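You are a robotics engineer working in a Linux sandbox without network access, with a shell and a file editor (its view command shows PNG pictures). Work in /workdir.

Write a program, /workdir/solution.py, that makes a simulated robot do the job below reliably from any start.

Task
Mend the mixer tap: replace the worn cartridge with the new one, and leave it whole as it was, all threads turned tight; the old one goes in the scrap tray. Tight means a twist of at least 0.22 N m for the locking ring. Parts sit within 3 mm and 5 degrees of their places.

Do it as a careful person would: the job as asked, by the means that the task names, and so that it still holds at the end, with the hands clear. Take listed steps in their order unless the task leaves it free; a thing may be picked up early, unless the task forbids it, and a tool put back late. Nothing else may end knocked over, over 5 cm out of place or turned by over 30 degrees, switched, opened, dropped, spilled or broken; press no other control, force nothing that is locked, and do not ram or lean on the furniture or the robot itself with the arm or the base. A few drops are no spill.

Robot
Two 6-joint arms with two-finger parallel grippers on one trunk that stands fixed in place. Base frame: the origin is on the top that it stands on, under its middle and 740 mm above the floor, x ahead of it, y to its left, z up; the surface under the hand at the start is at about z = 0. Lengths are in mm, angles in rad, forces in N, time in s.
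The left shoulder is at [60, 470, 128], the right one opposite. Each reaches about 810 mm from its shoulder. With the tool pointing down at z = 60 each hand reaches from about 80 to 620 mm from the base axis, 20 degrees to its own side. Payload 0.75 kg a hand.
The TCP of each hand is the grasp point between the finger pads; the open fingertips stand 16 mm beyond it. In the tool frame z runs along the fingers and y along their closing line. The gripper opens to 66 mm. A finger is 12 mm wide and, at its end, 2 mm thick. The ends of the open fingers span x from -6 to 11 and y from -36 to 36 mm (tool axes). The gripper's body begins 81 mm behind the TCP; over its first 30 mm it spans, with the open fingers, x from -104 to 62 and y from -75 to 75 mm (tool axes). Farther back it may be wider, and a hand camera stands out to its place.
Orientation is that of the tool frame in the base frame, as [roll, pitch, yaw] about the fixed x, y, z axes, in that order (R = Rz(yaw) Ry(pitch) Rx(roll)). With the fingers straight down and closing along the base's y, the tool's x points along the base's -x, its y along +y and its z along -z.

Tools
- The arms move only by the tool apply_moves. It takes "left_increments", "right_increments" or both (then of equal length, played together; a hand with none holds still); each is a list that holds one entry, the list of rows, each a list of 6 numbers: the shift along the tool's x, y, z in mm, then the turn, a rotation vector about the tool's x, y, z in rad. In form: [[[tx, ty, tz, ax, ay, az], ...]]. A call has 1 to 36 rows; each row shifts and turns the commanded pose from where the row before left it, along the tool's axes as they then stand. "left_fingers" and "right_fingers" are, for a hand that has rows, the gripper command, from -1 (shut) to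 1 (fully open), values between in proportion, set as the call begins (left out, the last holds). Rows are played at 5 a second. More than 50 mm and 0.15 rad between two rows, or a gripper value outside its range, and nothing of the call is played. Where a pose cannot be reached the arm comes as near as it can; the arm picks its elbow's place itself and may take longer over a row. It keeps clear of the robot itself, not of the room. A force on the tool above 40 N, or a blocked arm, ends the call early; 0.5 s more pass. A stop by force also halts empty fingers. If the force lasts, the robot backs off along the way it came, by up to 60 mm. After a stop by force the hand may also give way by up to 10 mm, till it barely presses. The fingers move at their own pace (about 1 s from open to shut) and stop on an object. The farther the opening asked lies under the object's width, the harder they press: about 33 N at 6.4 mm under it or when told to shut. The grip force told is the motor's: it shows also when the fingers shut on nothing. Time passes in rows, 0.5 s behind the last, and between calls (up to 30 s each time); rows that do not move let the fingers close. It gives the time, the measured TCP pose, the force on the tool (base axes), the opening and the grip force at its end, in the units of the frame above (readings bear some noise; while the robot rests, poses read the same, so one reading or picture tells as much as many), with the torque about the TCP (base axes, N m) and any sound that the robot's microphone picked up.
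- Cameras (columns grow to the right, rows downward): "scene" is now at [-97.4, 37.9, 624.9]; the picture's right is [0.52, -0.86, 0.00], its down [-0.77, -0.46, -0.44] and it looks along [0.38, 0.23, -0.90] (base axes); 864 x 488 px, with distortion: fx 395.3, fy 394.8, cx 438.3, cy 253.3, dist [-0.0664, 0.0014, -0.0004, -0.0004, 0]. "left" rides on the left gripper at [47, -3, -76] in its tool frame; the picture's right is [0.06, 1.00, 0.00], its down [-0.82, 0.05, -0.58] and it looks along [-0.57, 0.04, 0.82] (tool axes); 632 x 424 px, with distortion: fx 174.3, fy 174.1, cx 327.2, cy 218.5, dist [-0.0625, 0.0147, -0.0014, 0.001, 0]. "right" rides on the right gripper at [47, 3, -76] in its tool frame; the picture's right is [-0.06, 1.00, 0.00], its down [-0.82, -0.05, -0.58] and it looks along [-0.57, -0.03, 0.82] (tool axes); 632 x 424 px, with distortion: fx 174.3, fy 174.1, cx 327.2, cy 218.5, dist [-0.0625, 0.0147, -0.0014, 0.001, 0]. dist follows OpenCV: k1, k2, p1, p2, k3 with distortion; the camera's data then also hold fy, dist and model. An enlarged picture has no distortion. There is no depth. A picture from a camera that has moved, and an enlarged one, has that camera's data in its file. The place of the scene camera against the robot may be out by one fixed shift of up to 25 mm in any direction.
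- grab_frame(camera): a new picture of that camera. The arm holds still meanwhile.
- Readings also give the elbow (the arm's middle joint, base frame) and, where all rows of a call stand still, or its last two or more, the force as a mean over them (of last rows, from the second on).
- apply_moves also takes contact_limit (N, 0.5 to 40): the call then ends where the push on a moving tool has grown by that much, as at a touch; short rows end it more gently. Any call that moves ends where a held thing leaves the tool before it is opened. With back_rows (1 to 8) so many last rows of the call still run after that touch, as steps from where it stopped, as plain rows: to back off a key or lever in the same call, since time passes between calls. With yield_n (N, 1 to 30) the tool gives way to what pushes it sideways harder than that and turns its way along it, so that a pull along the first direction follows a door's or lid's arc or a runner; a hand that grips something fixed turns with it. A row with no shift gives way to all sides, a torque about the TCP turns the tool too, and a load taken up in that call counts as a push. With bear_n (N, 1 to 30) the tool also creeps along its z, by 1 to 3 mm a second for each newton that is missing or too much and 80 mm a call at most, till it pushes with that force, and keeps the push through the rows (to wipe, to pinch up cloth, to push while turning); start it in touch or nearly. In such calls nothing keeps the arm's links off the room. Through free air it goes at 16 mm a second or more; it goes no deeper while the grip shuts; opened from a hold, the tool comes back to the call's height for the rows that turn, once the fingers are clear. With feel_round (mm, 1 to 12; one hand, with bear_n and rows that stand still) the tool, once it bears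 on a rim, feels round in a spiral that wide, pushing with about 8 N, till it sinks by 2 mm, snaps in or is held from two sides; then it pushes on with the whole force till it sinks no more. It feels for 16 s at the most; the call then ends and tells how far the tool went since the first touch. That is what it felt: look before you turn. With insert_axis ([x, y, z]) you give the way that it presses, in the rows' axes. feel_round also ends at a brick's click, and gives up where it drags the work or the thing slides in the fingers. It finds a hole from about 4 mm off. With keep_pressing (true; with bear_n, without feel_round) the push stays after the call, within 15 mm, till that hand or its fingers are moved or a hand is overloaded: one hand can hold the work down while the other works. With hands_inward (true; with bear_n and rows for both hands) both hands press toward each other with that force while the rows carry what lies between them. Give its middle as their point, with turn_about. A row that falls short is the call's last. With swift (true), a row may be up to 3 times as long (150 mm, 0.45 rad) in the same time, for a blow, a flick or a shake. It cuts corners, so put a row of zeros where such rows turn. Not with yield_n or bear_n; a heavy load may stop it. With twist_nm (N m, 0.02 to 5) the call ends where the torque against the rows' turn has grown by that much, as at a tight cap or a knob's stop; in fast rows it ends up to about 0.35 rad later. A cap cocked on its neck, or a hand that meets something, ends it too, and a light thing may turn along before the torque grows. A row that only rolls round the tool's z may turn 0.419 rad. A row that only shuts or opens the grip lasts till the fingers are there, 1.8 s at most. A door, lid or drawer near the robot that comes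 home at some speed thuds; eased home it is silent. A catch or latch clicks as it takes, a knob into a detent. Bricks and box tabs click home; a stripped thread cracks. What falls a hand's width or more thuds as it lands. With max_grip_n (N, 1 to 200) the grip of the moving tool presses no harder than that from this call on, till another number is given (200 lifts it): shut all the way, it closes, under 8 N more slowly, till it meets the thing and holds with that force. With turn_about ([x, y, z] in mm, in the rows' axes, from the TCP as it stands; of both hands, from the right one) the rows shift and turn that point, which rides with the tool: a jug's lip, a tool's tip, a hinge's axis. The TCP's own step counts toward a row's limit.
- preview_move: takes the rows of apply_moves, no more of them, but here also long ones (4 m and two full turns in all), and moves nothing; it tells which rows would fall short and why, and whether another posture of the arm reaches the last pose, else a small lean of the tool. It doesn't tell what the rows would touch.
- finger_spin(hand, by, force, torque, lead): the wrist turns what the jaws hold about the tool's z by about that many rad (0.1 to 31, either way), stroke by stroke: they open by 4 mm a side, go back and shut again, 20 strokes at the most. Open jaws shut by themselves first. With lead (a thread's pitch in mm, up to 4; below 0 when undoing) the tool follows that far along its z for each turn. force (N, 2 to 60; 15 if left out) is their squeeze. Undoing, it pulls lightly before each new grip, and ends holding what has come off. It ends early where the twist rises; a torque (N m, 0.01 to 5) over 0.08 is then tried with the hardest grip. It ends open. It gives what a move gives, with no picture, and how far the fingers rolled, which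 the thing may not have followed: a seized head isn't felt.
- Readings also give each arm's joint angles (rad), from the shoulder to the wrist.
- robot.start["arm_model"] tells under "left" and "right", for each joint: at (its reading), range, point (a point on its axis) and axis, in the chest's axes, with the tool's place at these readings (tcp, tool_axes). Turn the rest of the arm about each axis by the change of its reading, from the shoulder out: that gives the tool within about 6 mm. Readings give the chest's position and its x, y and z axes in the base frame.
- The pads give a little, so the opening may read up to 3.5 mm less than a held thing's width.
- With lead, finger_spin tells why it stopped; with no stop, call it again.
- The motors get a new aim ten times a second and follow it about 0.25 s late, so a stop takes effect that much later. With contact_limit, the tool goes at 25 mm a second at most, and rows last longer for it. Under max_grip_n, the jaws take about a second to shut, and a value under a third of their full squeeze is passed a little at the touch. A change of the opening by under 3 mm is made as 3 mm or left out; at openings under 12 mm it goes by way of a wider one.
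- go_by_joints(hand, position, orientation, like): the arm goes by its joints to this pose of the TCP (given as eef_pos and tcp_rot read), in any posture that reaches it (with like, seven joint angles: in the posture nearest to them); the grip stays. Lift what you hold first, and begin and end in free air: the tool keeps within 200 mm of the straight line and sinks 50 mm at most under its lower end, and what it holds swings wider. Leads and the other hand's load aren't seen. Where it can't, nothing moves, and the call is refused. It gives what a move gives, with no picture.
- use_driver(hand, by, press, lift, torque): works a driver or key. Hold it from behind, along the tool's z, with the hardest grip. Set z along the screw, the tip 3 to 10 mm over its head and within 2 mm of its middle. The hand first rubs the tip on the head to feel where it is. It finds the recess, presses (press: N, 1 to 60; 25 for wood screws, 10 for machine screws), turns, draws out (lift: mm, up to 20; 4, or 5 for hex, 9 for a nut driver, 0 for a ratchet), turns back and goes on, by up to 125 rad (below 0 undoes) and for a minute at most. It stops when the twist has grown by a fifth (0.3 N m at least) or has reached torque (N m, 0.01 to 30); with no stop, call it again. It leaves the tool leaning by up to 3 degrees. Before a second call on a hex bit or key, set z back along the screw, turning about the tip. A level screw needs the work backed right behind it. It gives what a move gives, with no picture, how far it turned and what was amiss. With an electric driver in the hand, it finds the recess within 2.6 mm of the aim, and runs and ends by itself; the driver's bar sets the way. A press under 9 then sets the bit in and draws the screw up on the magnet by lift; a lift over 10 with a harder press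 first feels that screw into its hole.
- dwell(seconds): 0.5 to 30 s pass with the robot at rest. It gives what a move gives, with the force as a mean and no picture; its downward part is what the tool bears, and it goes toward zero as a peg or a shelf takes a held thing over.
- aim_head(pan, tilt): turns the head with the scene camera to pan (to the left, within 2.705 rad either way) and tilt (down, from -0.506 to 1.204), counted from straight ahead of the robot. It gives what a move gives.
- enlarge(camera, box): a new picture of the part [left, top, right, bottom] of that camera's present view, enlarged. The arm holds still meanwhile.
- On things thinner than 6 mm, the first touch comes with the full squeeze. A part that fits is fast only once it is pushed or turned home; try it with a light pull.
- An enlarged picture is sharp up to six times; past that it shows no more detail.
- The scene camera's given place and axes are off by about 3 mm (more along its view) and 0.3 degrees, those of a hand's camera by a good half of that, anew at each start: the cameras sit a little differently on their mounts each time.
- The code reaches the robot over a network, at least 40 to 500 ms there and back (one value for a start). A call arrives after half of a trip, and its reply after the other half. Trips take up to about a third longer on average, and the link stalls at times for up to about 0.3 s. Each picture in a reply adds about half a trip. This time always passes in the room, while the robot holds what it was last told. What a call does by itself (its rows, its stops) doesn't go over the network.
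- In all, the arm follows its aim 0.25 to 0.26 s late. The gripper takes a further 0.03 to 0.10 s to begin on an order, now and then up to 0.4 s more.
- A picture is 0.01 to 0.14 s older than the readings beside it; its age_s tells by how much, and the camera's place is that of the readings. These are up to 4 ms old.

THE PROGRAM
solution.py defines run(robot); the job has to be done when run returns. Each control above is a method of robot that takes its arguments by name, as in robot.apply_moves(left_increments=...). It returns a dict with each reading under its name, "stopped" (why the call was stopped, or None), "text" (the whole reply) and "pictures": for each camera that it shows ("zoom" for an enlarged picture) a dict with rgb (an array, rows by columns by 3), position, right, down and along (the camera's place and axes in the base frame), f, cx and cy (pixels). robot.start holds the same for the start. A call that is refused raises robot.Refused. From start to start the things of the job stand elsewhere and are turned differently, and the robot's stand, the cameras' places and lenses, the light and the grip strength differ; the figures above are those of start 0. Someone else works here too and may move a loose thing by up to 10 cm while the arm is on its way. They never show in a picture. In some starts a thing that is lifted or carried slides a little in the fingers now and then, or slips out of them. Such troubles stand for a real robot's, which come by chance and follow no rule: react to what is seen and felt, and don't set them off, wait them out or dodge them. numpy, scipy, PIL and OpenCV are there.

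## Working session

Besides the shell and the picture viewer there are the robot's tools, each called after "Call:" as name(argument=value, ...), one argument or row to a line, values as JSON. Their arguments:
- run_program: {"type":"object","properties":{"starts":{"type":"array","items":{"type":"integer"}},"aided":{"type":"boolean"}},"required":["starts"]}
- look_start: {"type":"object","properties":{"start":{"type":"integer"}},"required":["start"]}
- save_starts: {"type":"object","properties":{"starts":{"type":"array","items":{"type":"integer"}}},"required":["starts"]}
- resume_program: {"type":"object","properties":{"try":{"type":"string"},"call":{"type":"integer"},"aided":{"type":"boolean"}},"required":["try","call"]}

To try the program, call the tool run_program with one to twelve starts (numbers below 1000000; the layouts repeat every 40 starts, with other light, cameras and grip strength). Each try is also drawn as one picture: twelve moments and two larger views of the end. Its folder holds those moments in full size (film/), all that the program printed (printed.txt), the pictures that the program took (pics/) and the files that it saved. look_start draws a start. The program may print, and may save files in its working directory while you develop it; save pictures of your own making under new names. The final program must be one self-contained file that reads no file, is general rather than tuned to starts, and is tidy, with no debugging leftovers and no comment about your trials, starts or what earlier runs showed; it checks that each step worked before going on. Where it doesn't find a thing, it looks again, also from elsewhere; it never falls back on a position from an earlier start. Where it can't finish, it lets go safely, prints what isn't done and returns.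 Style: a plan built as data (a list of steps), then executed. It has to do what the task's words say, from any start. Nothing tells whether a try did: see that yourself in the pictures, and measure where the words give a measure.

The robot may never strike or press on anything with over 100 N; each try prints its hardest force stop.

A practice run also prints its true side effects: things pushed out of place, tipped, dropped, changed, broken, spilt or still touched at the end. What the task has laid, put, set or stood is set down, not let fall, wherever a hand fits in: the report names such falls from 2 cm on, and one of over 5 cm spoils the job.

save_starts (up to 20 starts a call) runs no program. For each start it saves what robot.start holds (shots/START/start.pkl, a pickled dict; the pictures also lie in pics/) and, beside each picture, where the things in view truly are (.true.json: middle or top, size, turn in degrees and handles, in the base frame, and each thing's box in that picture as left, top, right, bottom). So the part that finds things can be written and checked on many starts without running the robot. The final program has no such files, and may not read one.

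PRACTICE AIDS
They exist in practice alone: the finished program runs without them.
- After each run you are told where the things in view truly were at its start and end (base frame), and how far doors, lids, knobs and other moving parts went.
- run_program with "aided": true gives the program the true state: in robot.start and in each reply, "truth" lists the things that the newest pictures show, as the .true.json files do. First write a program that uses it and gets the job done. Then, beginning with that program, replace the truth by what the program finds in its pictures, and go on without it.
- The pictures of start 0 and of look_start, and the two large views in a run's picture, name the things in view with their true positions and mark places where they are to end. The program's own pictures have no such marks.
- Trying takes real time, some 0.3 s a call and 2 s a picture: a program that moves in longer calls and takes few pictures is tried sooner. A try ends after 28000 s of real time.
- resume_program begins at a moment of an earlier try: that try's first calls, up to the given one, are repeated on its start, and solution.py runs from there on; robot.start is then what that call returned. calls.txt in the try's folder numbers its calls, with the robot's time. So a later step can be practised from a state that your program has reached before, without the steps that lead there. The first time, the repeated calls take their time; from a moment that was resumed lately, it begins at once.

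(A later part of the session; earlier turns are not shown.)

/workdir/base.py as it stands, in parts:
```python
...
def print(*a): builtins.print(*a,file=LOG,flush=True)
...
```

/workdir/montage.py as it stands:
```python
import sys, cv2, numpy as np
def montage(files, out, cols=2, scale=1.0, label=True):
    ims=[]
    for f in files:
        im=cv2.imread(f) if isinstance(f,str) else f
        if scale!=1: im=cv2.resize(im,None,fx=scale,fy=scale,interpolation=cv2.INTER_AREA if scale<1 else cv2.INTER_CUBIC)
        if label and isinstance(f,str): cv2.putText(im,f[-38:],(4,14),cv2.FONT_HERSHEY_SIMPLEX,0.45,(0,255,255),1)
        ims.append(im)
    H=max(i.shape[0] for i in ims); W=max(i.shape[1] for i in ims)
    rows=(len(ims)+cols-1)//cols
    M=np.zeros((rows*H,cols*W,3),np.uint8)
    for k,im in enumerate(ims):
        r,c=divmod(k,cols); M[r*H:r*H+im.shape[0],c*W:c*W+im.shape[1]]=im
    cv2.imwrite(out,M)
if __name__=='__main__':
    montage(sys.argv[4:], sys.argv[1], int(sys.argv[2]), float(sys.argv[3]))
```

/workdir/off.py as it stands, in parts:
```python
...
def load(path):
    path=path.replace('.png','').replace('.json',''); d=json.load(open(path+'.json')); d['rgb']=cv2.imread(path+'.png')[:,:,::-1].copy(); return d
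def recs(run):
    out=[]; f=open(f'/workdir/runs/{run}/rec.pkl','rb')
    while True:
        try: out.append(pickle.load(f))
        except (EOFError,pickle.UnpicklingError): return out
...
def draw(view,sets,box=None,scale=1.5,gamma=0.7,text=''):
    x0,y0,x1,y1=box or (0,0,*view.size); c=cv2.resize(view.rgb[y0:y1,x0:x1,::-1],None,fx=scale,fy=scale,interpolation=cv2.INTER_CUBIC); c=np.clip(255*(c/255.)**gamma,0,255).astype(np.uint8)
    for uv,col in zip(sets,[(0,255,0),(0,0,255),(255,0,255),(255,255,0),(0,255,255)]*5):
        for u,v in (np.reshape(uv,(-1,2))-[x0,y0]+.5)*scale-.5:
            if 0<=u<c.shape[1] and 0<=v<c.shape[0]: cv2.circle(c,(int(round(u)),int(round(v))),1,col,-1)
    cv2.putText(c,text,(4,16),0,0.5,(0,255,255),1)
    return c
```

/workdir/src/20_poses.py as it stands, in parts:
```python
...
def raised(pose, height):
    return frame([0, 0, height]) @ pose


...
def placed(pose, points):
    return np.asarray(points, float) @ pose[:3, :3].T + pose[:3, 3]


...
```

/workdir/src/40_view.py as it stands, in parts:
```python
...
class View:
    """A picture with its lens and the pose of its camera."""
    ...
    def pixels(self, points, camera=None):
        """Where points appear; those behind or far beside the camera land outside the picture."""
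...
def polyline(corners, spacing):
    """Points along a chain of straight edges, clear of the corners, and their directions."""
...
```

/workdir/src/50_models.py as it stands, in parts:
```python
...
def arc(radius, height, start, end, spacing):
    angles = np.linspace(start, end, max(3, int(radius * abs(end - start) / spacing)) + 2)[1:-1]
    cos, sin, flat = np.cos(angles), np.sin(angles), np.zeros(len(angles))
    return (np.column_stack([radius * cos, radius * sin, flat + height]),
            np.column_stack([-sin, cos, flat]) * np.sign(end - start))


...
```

```bash
cd /workdir && paste <(grep RING runs/017_start4/log.txt | cut -c6-66 | awk '{printf "%-62s\n",$0}') <(grep RING runs/017_start1/log.txt | cut -c13-66| awk '{printf "%-54s\n",$0}') <(grep RING runs/017_start2/log.txt | cut -c13-76) | sed 's/yaw //g; s/q6 //g; s/off //g; s/\.0 tw/ tw/g; s/  */ /g'
```

```text
loosen 0.2 -90 tw 0.18 wu -13 w 52.9 [0.2 0.2] 	-0.0 90 tw 0.13 wu -9 w 52.9 [-0. -0.5] 	0.0 -90 tw 0.15 wu -12 w 51.4 [-1.5 -0.4] 
loosen 1.2 -89 tw 0.14 wu -11 w 52.9 [0.2 0.2] 	1.0 91 tw 0.12 wu -7 w 52.9 [-0. -0.5] 	1.0 -89 tw 0.19 wu -10 w 51.4 [-1.4 -0.4] 
loosen 2.3 -88 tw 0.12 wu -6 w 52.9 [0.2 0.2] 	1.5 92 tw 0.19 wu -13 w 52.9 [-0. -0.5] 	2.0 -88 tw 0.15 wu -7 w 51.4 [-1.4 -0.4] 
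loosen 2.9 -87 tw 0.10 wu -11 w 52.9 [0.2 0.2] 	2.7 93 tw 0.12 wu -7 w 52.9 [-0. -0.5] 	2.7 -87 tw 0.13 wu -10 w 51.4 [-1.4 -0.3] 
loosen 4.0 -86 tw 0.14 wu -7 w 52.9 [0.2 0.2] 	3.5 94 tw 0.18 wu -9 w 52.9 [-0. -0.5] 	3.8 -86 tw 0.12 wu -7 w 51.4 [-1.4 -0.3] 
loosen 4.6 -85 tw 0.13 wu -12 w 52.9 [0.2 0.2] 	4.5 95 tw 0.14 wu -5 w 52.9 [ 0. -0.5] 	4.5 -85 tw 0.11 wu -9 w 51.4 [-1.4 -0.3] 
loosen 7.5 -82 tw 0.06 wu -10 w 52.9 [0.1 0.2] 	7.5 98 tw 0.12 wu -3 w 52.9 [ 0. -0.5] 	7.3 -83 tw 0.08 wu -9 w 51.4 [-1.4 -0.2] 
loosen 10.6 -79 tw 0.05 wu -7 w 52.9 [0.2 0.1] 	10.2 100 tw 0.12 wu -6 w 52.9 [ 0.1 -0.5]	10.1 -80 tw 0.06 wu -12 w 51.4 [-1.4 -0.2] 
loosen 13.4 -77 tw 0.08 wu -7 w 52.9 [0.2 0.1] 	13.0 103 tw 0.10 wu -7 w 52.9 [ 0.1 -0.5]	13.2 -77 tw 0.05 wu -7 w 51.4 [-1.4 -0.2] 
loosen 16.4 -74 tw 0.08 wu -6 w 52.9 [0.1 0.1] 	16.0 106 tw 0.09 wu -6 w 52.9 [ 0.1 -0.5]	16.2 -74 tw 0.04 wu -5 w 51.4 [-1.3 -0.1] 
loosen 19.2 -71 tw 0.05 wu -6 w 52.9 [0.1 0.1] 	18.9 109 tw 0.11 wu -4 w 52.9 [ 0.1 -0.5]	19.0 -71 tw 0.08 wu -6 w 51.4 [-1.4 -0.1] 
loosen 21.9 -68 tw 0.10 wu -10 w 52.9 [0.1 0.1] 	21.7 112 tw 0.08 wu -5 w 52.9 [ 0.2 -0.4]	21.8 -68 tw 0.08 wu -7 w 51.4 [-1.5 -0.2] 
loosen 33.4 -56 tw 0.04 wu -8 w 52.9 [0.1 0. ] 	33.1 123 tw 0.07 wu -7 w 52.9 [ 0.2 -0.3]	33.2 -57 tw 0.07 wu -8 w 51.4 [-1.5 -0.2] 
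loosen 44.8 -45 tw 0.08 wu -9 w 52.9 [ 0.1 -0.1] 	44.6 135 tw 0.10 wu -6 w 52.9 [ 0.3 -0.2]	44.6 -45 tw 0.06 wu -8 w 51.4 [-1.5 0.1] 
loosen 56.0 -34 tw 0.09 wu -14 w 52.9 [ 0.1 -0. 	56.1 146 tw 0.07 wu -4 w 52.9 [ 0.3 -0.2]	56.0 -34 tw 0.07 wu -10 w 51.4 [-1.6 0.2] 
tighten 46.1 -44 tw -0.06 wu 14 w 52.9 [ 0.1 -0. 	 46.0 136 tw -0.07 wu 18 w 52.9 [ 0.3 -0.	 45.7 -45 tw -0.07 wu 10 w 51.4 [-1.5 0.2] 
tighten 34.6 -56 tw -0.09 wu 13 w 52.9 [0.1 0. ] 	 34.7 124 tw -0.06 wu 21 w 52.9 [ 0.2 -0.	 34.4 -56 tw -0.05 wu 14 w 51.4 [-1.4 -0. ] 
tighten 32.0 -58 tw -0.07 wu 8 w 52.9 [0.1 0. ] 	 32.0 122 tw -0.05 wu 14 w 52.9 [ 0.2 -0.	 32.1 -58 tw -0.06 wu 12 w 51.4 [-1.5 -0.1] 
tighten 29.6 -60 tw -0.06 wu 5 w 52.9 [ 0.1 -0. 	 29.7 120 tw -0.07 wu 15 w 52.9 [ 0.2 -0.	 29.5 -61 tw -0.05 wu 8 w 51.4 [-1.5 -0.1] 
tighten 27.4 -63 tw -0.06 wu 7 w 52.9 [0.1 0.1] 	 27.4 117 tw -0.11 wu 15 w 52.9 [ 0.1 -0.	 27.5 -63 tw -0.04 wu 13 w 51.4 [-1.4 -0.1] 
tighten 25.1 -65 tw -0.06 wu 7 w 52.9 [0.1 0.1] 	 25.1 115 tw -0.11 wu 15 w 52.9 [ 0.1 -0.	 24.9 -65 tw -0.07 wu 8 w 51.4 [-1.5 -0.2] 
tighten 22.8 -67 tw -0.08 wu 7 w 52.9 [0.1 0.1] 	 23.0 113 tw -0.09 wu 17 w 52.9 [ 0.2 -0.	 22.6 -67 tw -0.10 wu 8 w 51.4 [-1.5 -0.3] 
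tighten 20.5 -69 tw -0.04 wu 7 w 52.9 [0.1 0.1] 	 20.6 110 tw -0.06 wu 15 w 52.9 [ 0.2 -0.	 20.3 -70 tw -0.04 wu 7 w 51.4 [-1.4 -0.3] 
tighten 18.4 -72 tw -0.05 wu 10 w 52.9 [0.1 0.1] 	 18.2 108 tw -0.11 wu 13 w 52.9 [ 0.2 -0.	 18.1 -72 tw -0.09 wu 8 w 51.4 [-1.4 -0.2] 
tighten 16.0 -74 tw -0.04 wu 7 w 52.9 [0.1 0.1] 	 15.9 106 tw -0.11 wu 13 w 52.9 [ 0.1 -0.	 15.5 -74 tw -0.04 wu 3 w 51.4 [-1.5 -0.3] 
tighten 13.7 -76 tw -0.06 wu 8 w 52.9 [0.1 0.1] 	 13.7 104 tw -0.08 wu 15 w 52.9 [ 0.1 -0.	 13.5 -76 tw -0.05 wu 9 w 51.4 [-1.5 -0.3] 
tighten 11.4 -79 tw -0.08 wu 7 w 52.9 [0.2 0.1] 	 11.6 101 tw -0.11 wu 18 w 52.9 [ 0.1 -0.	 11.2 -79 tw -0.11 wu 8 w 51.4 [-1.5 -0.3] 
tighten 9.1 -81 tw -0.09 wu 7 w 52.9 [0.2 0.2] 	 9.0 99 tw -0.07 wu 14 w 52.9 [ 0.1 -0.5]	 8.8 -81 tw -0.05 wu 7 w 51.4 [-1.6 -0.4] 
tighten 6.8 -83 tw -0.08 wu 7 w 52.9 [0.2 0.2] 	 6.9 97 tw -0.11 wu 16 w 52.9 [ 0.1 -0.5]	 6.7 -83 tw -0.10 wu 9 w 51.4 [-1.5 -0.3] 
tighten 4.5 -85 tw -0.10 wu 6 w 52.9 [0.2 0.2] 	 4.8 95 tw -0.14 wu 20 w 52.9 [ 0.1 -0.5]	 4.2 -86 tw -0.13 wu 6 w 51.4 [-1.5 -0.4] 
tighten 2.4 -88 tw -0.13 wu 10 w 52.9 [0.2 0.2] 	 2.5 92 tw -0.16 wu 20 w 52.9 [ 0. -0.5]	 2.3 -88 tw -0.13 wu 13 w 51.4 [-1.8 -0.5] 
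tighten 0.5 -90 tw -0.18 wu 17 w 52.9 [0.2 0.2] 	 0.2 90 tw -0.23 wu 19 w 52.9 [-0. -0.5]	 0.3 -90 tw -0.19 wu 17 w 51.4 [-1.8 -0.6] 
tighten -1.8 -92 tw -0.30 wu 18 w 52.9 [0.1 0.1] 	 -1.7 88 tw -0.31 wu 27 w 52.9 [-0. -0.5	 -2.0 -92 tw -0.30 wu 18 w 51.4 [-1.7 -0.6] 
tighten -3.4 -93 tw -0.40 wu 29 w 52.9 [0.1 0.1] 	 -3.4 86 tw -0.39 wu 36 w 52.9 [-0. -0.5	 -3.6 -93 tw -0.39 wu 30 w 51.4 [-1.8 -0.5] 
tighten -5.4 -95 tw -0.48 wu 34 w 52.9 [0.1 0.1] 	 -5.5 84 tw -0.58 wu 40 w 52.9 [-0. -0.5	 -5.5 -95 tw -0.56 wu 37 w 51.4 [-1.7 -0.6] 
tighten -7.8 -96 tw -0.45 wu 31 w 52.9 [-0.5 0. 	 -6.9 83 tw -0.66 wu 55 w 52.9 [-0.1 -0.5	 -7.5 -96 tw -0.64 wu 42 w 51.4 [-1.8 -0.5] 
tighten -10.6 -96 tw -0.30 wu 23 w 52.4 [-0.8 0 	 -9.6 83 tw -0.59 wu 48 w 53.1 [-0.1 -0.5	 -9.2 -97 tw -0.70 wu 53 w 51.4 [-1.7 -0.5] 
tighten -12.7 -96 tw -0.29 wu 26 w 52.1 [-1.4 0 	 -12.3 83 tw -0.51 wu 41 w 52.9 [-0.1 -0.	 -11.5 -98 tw -0.73 wu 52 w 51.4 [-2.2 -0.3] 
tighten -15.2 -96 tw -0.29 wu 23 w 51.8 [-1.4 0 	 -14.7 82 tw -0.42 wu 38 w 52.6 [-0.2 -0.	 -13.3 -99 tw -0.86 wu 61 w 51.4 [-2. -0.4] 
tighten -16.9 -96 tw -0.48 wu 33 w 51.5 [-1. -0 	 -17.7 82 tw -0.34 wu 27 w 52.2 [-0.7 -0.	 -15.4 -99 tw -0.93 wu 63 w 51.6 [-2.4 -0.2] 
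tighten -18.7 -97 tw -0.65 wu 41 w 51.5 [-0.9 -0 	 -20.2 82 tw -0.23 wu 22 w 51.8 [-0.8 -0.	 -17.3 -101 tw -1.07 wu 70 w 51.6 [-2.6 -0.2] 
tighten -20.3 -97 tw -0.70 wu 54 w 51.5 [-0.9 0 	 -21.6 82 tw -0.39 wu 39 w 51.6 [-0.8 -0.	 -19.8 -101 tw -0.92 wu 67 w 51.8 [-2.3 -0.2] 
tighten -22.5 -98 tw -0.82 wu 56 w 51.5 [-0.7 0 	 -23.2 82 tw -0.56 wu 50 w 51.6 [-0.6 -0.	 -22.0 -102 tw -0.99 wu 68 w 52.1 [-2.5 -0.2] 
tighten -24.4 -99 tw -0.91 wu 63 w 51.5 [-0.6 0 	 -25.1 82 tw -0.70 wu 58 w 51.4 [-0.5 -0.	 -24.5 -102 tw -0.88 wu 64 w 52.3 [-2.9 -0.2] 
tighten -26.2 -100 tw -1.02 wu 71 w 51.5 [-0.5 	 -27.0 82 tw -0.83 wu 64 w 51.4 [-0.5 -0.	 -26.8 -102 tw -0.95 wu 64 w 52.3 [-3.1 -0.2] 
tighten -28.9 -101 tw -0.95 wu 64 w 51.8 [-0.2 	 -29.1 81 tw -0.94 wu 68 w 51.6 [-0.5 -0.	 -30.5 -102 tw -0.50 wu 40 w 51.6 [-4.9 -0.7] 
tighten -31.7 -101 tw -0.77 wu 54 w 52.1 [-0.6 	 -31.5 80 tw -0.85 wu 65 w 51.9 [-0.6 -0.	 -32.4 -103 tw -0.65 wu 46 w 51.6 [-5.4 -0.8] 
again 0.1 -101 tw -0.12 wu 14 w 52.1 [2. 0.2] 	6 -0.4 80 tw -0.24 wu 22 w 51.6 [ 0. -0.3] 	6 -0.2 -103 tw -0.19 wu 19 w 53.0 [ 0.3 -0.2] 
again 0.1 -101 tw -0.39 wu 29 w 52.1 [2. 0.2] 	6 -0.4 80 tw -0.49 wu 37 w 51.6 [ 0. -0.3] 	6 -0.2 -103 tw -0.48 wu 34 w 53.0 [ 0.2 -0.3] 
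again -0.0 -101 tw -0.65 wu 43 w 52.1 [2. 0.2] 	6 -0.5 80 tw -0.59 wu 50 w 51.6 [ 0. -0.3] 	6 -0.7 -103 tw -0.54 wu 40 w 53.0 [ 0.2 -0.2] 
again -0.2 -102 tw -0.76 wu 54 w 52.1 [2. 0.1] 	6 -0.8 79 tw -0.85 wu 60 w 51.6 [ 0. -0.3] 	6 -1.4 -103 tw -0.64 wu 43 w 53.0 [ 0.2 -0.3] 
again -0.5 -102 tw -0.88 wu 65 w 52.1 [2. 0.1] 	6 -1.1 79 tw -0.96 wu 69 w 51.6 [ 0. -0.3] 	6 -2.1 -103 tw -0.55 wu 46 w 52.8 [ 0.2 -0.3] 
again -1.3 -102 tw -0.96 wu 66 w 52.4 [2.1 0.1] 	6 -2.0 79 tw -0.96 wu 69 w 51.8 [-0.1 -0.3] 	6 -3.2 -103 tw -0.57 wu 42 w 52.8 [-0.1 -0.2] 
again -1.9 -102 tw -0.94 wu 71 w 52.4 [2.1 0.1] 	6 -2.5 79 tw -0.99 wu 75 w 51.8 [-0.1 -0.3] 	6 -4.9 -103 tw -0.35 wu 28 w 52.8 [-0.4 -0.3] 
again -3.2 -103 tw -0.95 wu 62 w 52.4 [2.1 0.1] 	6 -3.1 78 tw -1.03 wu 80 w 51.8 [-0.1 -0.3] 	6 -5.6 -103 tw -0.32 wu 30 w 52.6 [-0.8 -0.6] 
again -3.9 -103 tw -0.89 wu 65 w 52.4 [2.2 0.1] 	6 -4.8 78 tw -0.90 wu 66 w 52.0 [-0.7 -0.1] 	6 -6.4 -103 tw -0.30 wu 31 w 52.3 [-0.9 -0.6] 
again -5.2 -103 tw -0.84 wu 58 w 52.6 [2.5 0.1] 	6 -5.2 78 tw -0.89 wu 73 w 52.0 [-0.8 -0.1] 	6 -7.2 -103 tw -0.30 wu 32 w 52.3 [-0.9 -0.6] 
loosen -5.3 -103 tw -0.57 wu 40 w 52.6 [2.5 0.2] 	-5.4 78 tw -0.64 wu 55 w 52.0 [-0.8 -0.1]	-7.3 -103 tw -0.19 wu 15 w 52.3 [-0.9 -0.6] 
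loosen -5.5 -103 tw -0.30 wu 23 w 52.6 [2.5 0.2] 	-5.5 78 tw -0.44 wu 38 w 52.0 [-0.8 -0.1]	-7.3 -103 tw 0.07 wu 0 w 52.3 [-0.9 -0.6] 
loosen -5.5 -103 tw -0.05 wu 8 w 52.6 [2.5 0.2] 	-5.5 78 tw -0.33 wu 23 w 52.0 [-0.8 -0.1]	-7.3 -103 tw 0.31 wu -15 w 52.3 [-0.9 -0.6] 
loosen -5.5 -103 tw 0.19 wu -7 w 52.6 [2.5 0.2] 	-5.3 78 tw -0.11 wu 11 w 52.0 [-0.7 -0.1]	-7.2 -103 tw 0.39 wu -28 w 52.3 [-0.9 -0.6] 
loosen -5.3 -103 tw 0.26 wu -20 w 52.6 [2.5 0.2] 	-5.3 78 tw 0.16 wu -4 w 52.0 [-0.7 -0.1] 	-7.1 -103 tw 0.67 wu -40 w 52.3 [-0.9 -0.6] 
loosen -4.7 -103 tw 0.38 wu -24 w 52.6 [2.4 0.1] 	-5.2 78 tw 0.32 wu -17 w 52.0 [-0.8 -0.2]	-6.8 -103 tw 0.83 wu -51 w 52.3 [-0.9 -0.6] 
loosen -4.1 -103 tw 0.40 wu -28 w 52.6 [2.2 0.1] 	-4.4 78 tw 0.32 wu -17 w 51.9 [-0.9 -0.1]	-6.2 -102 tw 0.86 wu -56 w 52.3 [-1. -0.7] 
loosen -2.7 -103 tw 0.37 wu -19 w 52.4 [2.5 0.2] 	-3.5 78 tw 0.31 wu -17 w 51.8 [-0.9 -0.1]	-5.3 -102 tw 0.93 wu -55 w 52.3 [-1. -0.6] 
loosen -1.9 -103 tw 0.39 wu -20 w 52.4 [2.4 0.3] 	-2.6 78 tw 0.30 wu -16 w 51.6 [-0.9 -0.1]	-4.6 -101 tw 0.84 wu -57 w 52.3 [-1.2 -0.5] 
loosen -0.7 -103 tw 0.13 wu -14 w 52.1 [2. 0.2] 	-2.1 78 tw 0.33 wu -22 w 51.6 [-0.8 -0.1]	-3.4 -101 tw 0.87 wu -51 w 52.3 [-1.3 -0.6] 
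loosen 0.5 -103 tw 0.14 wu -8 w 51.8 [2.1 0.3] 	-1.8 78 tw 0.42 wu -32 w 51.4 [-0.6 -0.2]	-3.0 -101 tw 0.85 wu -60 w 52.3 [-1.3 -0.5] 
loosen 0.9 -103 tw 0.20 wu -16 w 51.8 [2.1 0.3] 	-1.2 78 tw 0.50 wu -37 w 51.4 [-0.4 -0.2]	-2.1 -100 tw 0.82 wu -58 w 52.3 [-1.3 -0.6] 
loosen 1.7 -103 tw 0.23 wu -17 w 51.5 [2.4 0.3] 	-0.4 78 tw 0.60 wu -37 w 51.4 [-0.2 -0.2]	-0.5 -98 tw 0.71 wu -46 w 52.3 [-1.3 -0.5] 
loosen 1.8 -103 tw 0.38 wu -30 w 51.5 [2.4 0.3] 	0.3 78 tw 0.65 wu -40 w 51.4 [ 0. -0.2] 	0.3 -98 tw 0.62 wu -47 w 52.3 [-1.3 -0.5] 
```

```bash
cd /workdir && cat >> off.py <<'E'
def views(run):
    V=pickle.load(open(f'/workdir/runs/{run}/views.pkl','rb')); files=sorted(f for f in glob.glob(f'/workdir/runs/{run}/pics/*.png') if not os.path.basename(f).startswith('000'))
    R=[(n,r) for n,(name,kw,r,who) in enumerate(recs(run)) if name in('grab_frame','enlarge')]
    assert len(R)==len(files),(len(R),len(files)); byn={n:f for (n,r),f in zip(R,files)}
    for v in V:
        v['file']=byn[v['n']]; v['run']=run
    return V
def as_view(v):
    view=View(load(v['file']),v['pose']); view.angles=v['angles']; return view
E
python3 - <<'E'
from off import *
for run in ('016_start2','016_start4','016_start10'):
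    V=views(run); print([(i,v['who']) for i,v in enumerate(V) if i>6])
V=views('016_start2')
montage([v['file'] for v in V[9:21]],'v/a.png',3,0.8)
E
```

```text
[(7, 'remove_lever/in_hand'), (8, 'remove_ring/in_hand'), (9, 'scrap_worn/in_hand'), (10, 'scrap_worn/tray_seen'), (11, ''), (12, ''), (13, 'fit_new/pick/sight'), (14, 'fit_new/pick/sight'), (15, 'fit_new/pick/sight'), (16, 'fit_new/in_hand'), (17, 'fit_new/bring_over/in_hand'), (18, ''), (19, 'fit_ring/pick/sight'), (20, 'fit_ring/pick/sight'), (21, 'fit_ring/pick/sight'), (22, 'fit_ring/in_hand'), (23, 'fit_ring/bring_over/in_hand')]
[(7, 'calibrate'), (8, 'remove_lever/in_hand'), (9, 'remove_ring/in_hand'), (10, 'scrap_worn/in_hand'), (11, 'scrap_worn/tray_seen'), (12, ''), (13, ''), (14, 'fit_new/pick/sight'), (15, 'fit_new/pick/sight'), (16, 'fit_new/pick/sight'), (17, 'fit_new/in_hand'), (18, 'fit_new/bring_over/in_hand'), (19, ''), (20, 'fit_ring/pick/sight'), (21, 'fit_ring/pick/sight'), (22, 'fit_ring/pick/sight'), (23, 'fit_ring/in_hand'), (24, 'fit_ring/bring_over/in_hand')]
[(7, 'remove_lever/in_hand'), (8, 'remove_ring/in_hand'), (9, 'scrap_worn/in_hand'), (10, 'scrap_worn/tray_seen'), (11, ''), (12, ''), (13, 'fit_new/pick/sight'), (14, 'fit_new/pick/sight'), (15, 'fit_new/pick/sight')]
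```

View /workdir/v/a.png

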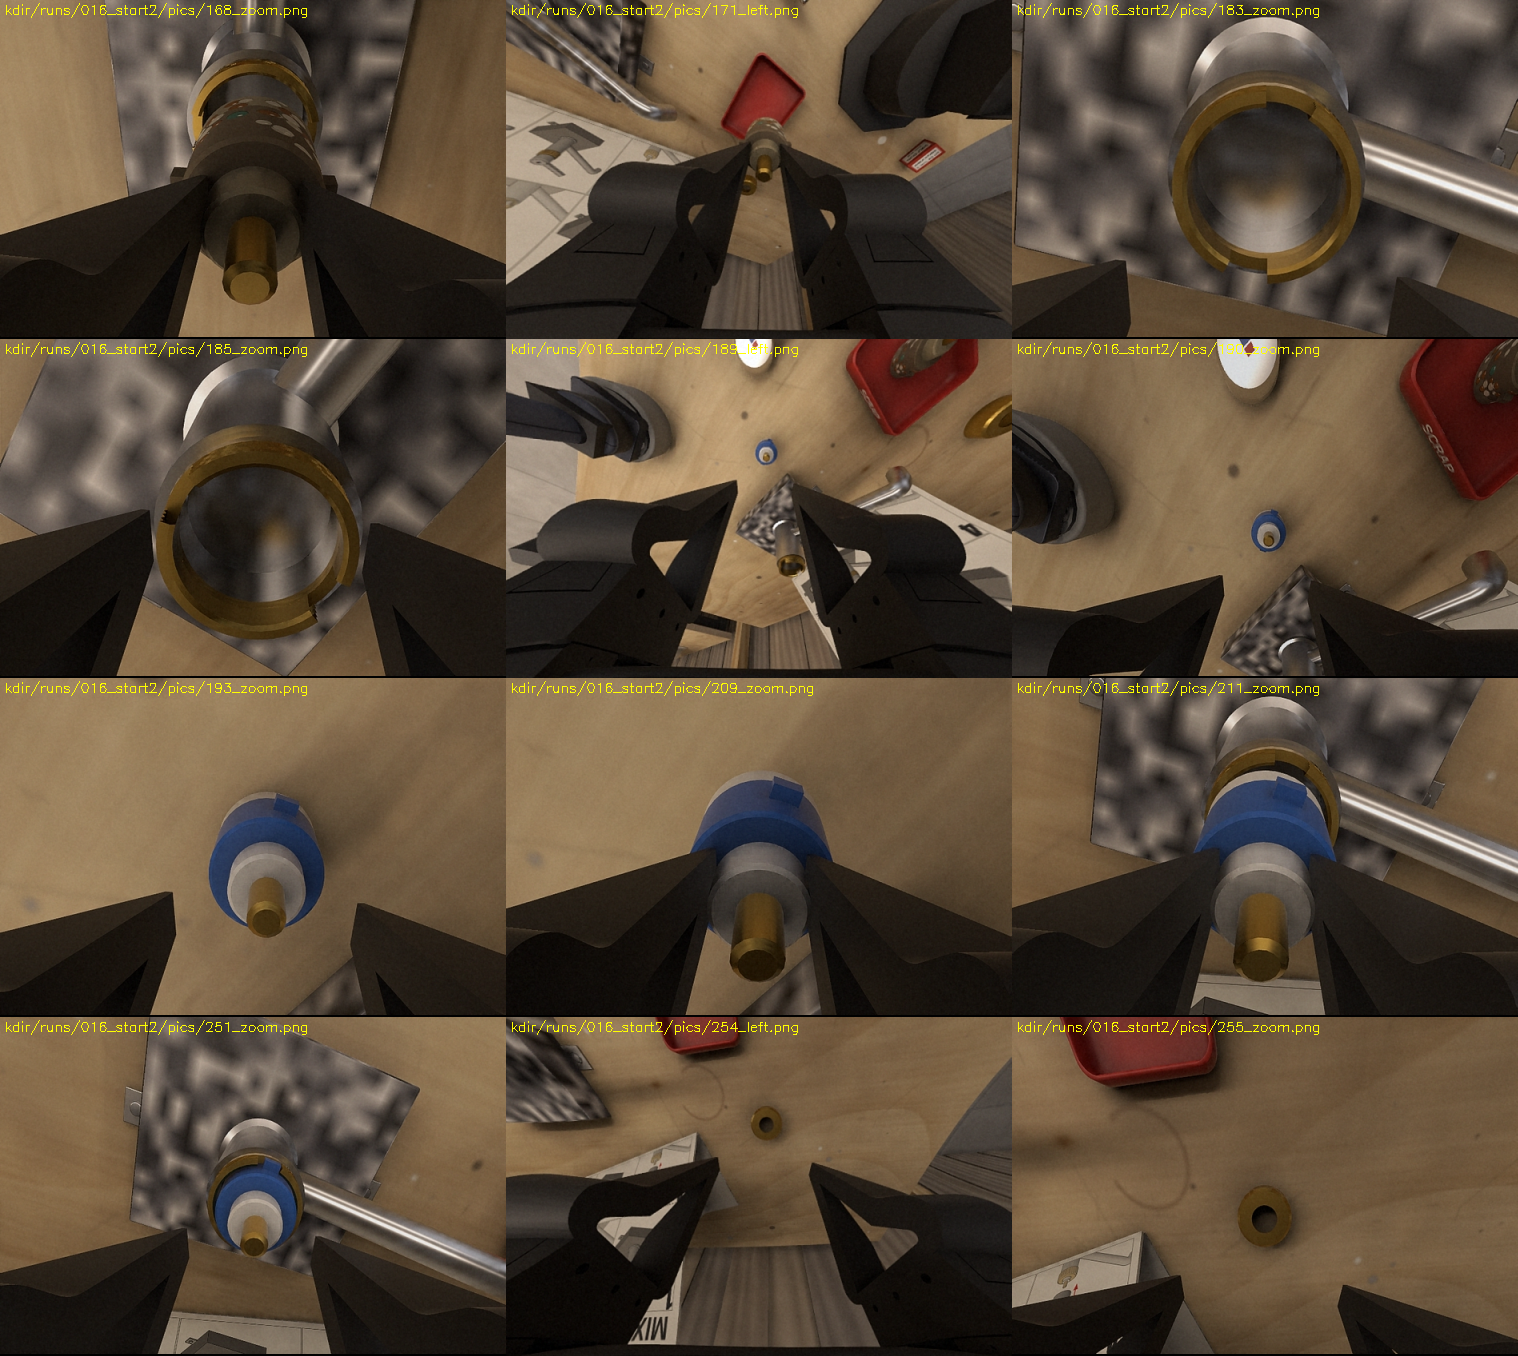

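```bash
cd /workdir && cat > an17.py <<'E'
from off import *
def circ(r,z): return arc(r,z,0,2*np.pi,1.5)[0]
def seg(*c): return polyline(c,1.5)[0]
V=views('016_start2'); out=[]
v=V[16]; view=as_view(v); P=v['tool']@v['extra']
lug=np.vstack([seg([-3.5,s*17,27.3],[-3.5,s*20.5,27.3],[3.5,s*20.5,27.3],[3.5,s*17,27.3]) for s in(1,-1)]+[seg([-3.5,s*20.5,21],[3.5,s*20.5,21]) for s in (1,-1)])
sets=[np.vstack([circ(17.5,0),circ(17.5,37.6),circ(11,49.8),circ(5,67)]),lug]
out.append(draw(view,[view.pixels(placed(P,s)) for s in sets],(180,60,480,400),2.0))
v=V[15]; view=as_view(v); P=v['places']['new cartridge']
out.append(draw(view,[view.pixels(placed(P,s)) for s in sets],(230,120,430,346),3.0))
v=V[13+1]; view=as_view(v); P=v['places']['new cartridge']
out.append(draw(view,[],(270,180,370,293),6.0))
v=V[7]; view=as_view(v); P=v['tool']@v['extra']
lev=[np.vstack([circ(22.5,0),circ(22.5,35)]),seg([22,8,32],[98,8,45],[98,-8,45],[22,-8,32])]
out.append(draw(view,[view.pixels(placed(P,s)) for s in lev],(150,0,500,424),1.6))
v=V[4]; view=as_view(v); P=raised(v['tap'] if 0 else V[7]['tap'],155)
out.append(draw(view,[],(130,20,500,424),1.6))
v=V[22]; view=as_view(v); P=v['tool']@v['extra']
out.append(draw(view,[view.pixels(placed(P,np.vstack([circ(26,1),circ(26,22),circ(24,24),circ(12,24)])))],(130,20,500,424),1.6))
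montage(out,'v/a.png',3)
E
python3 an17.py
```

```text
(no output)
```

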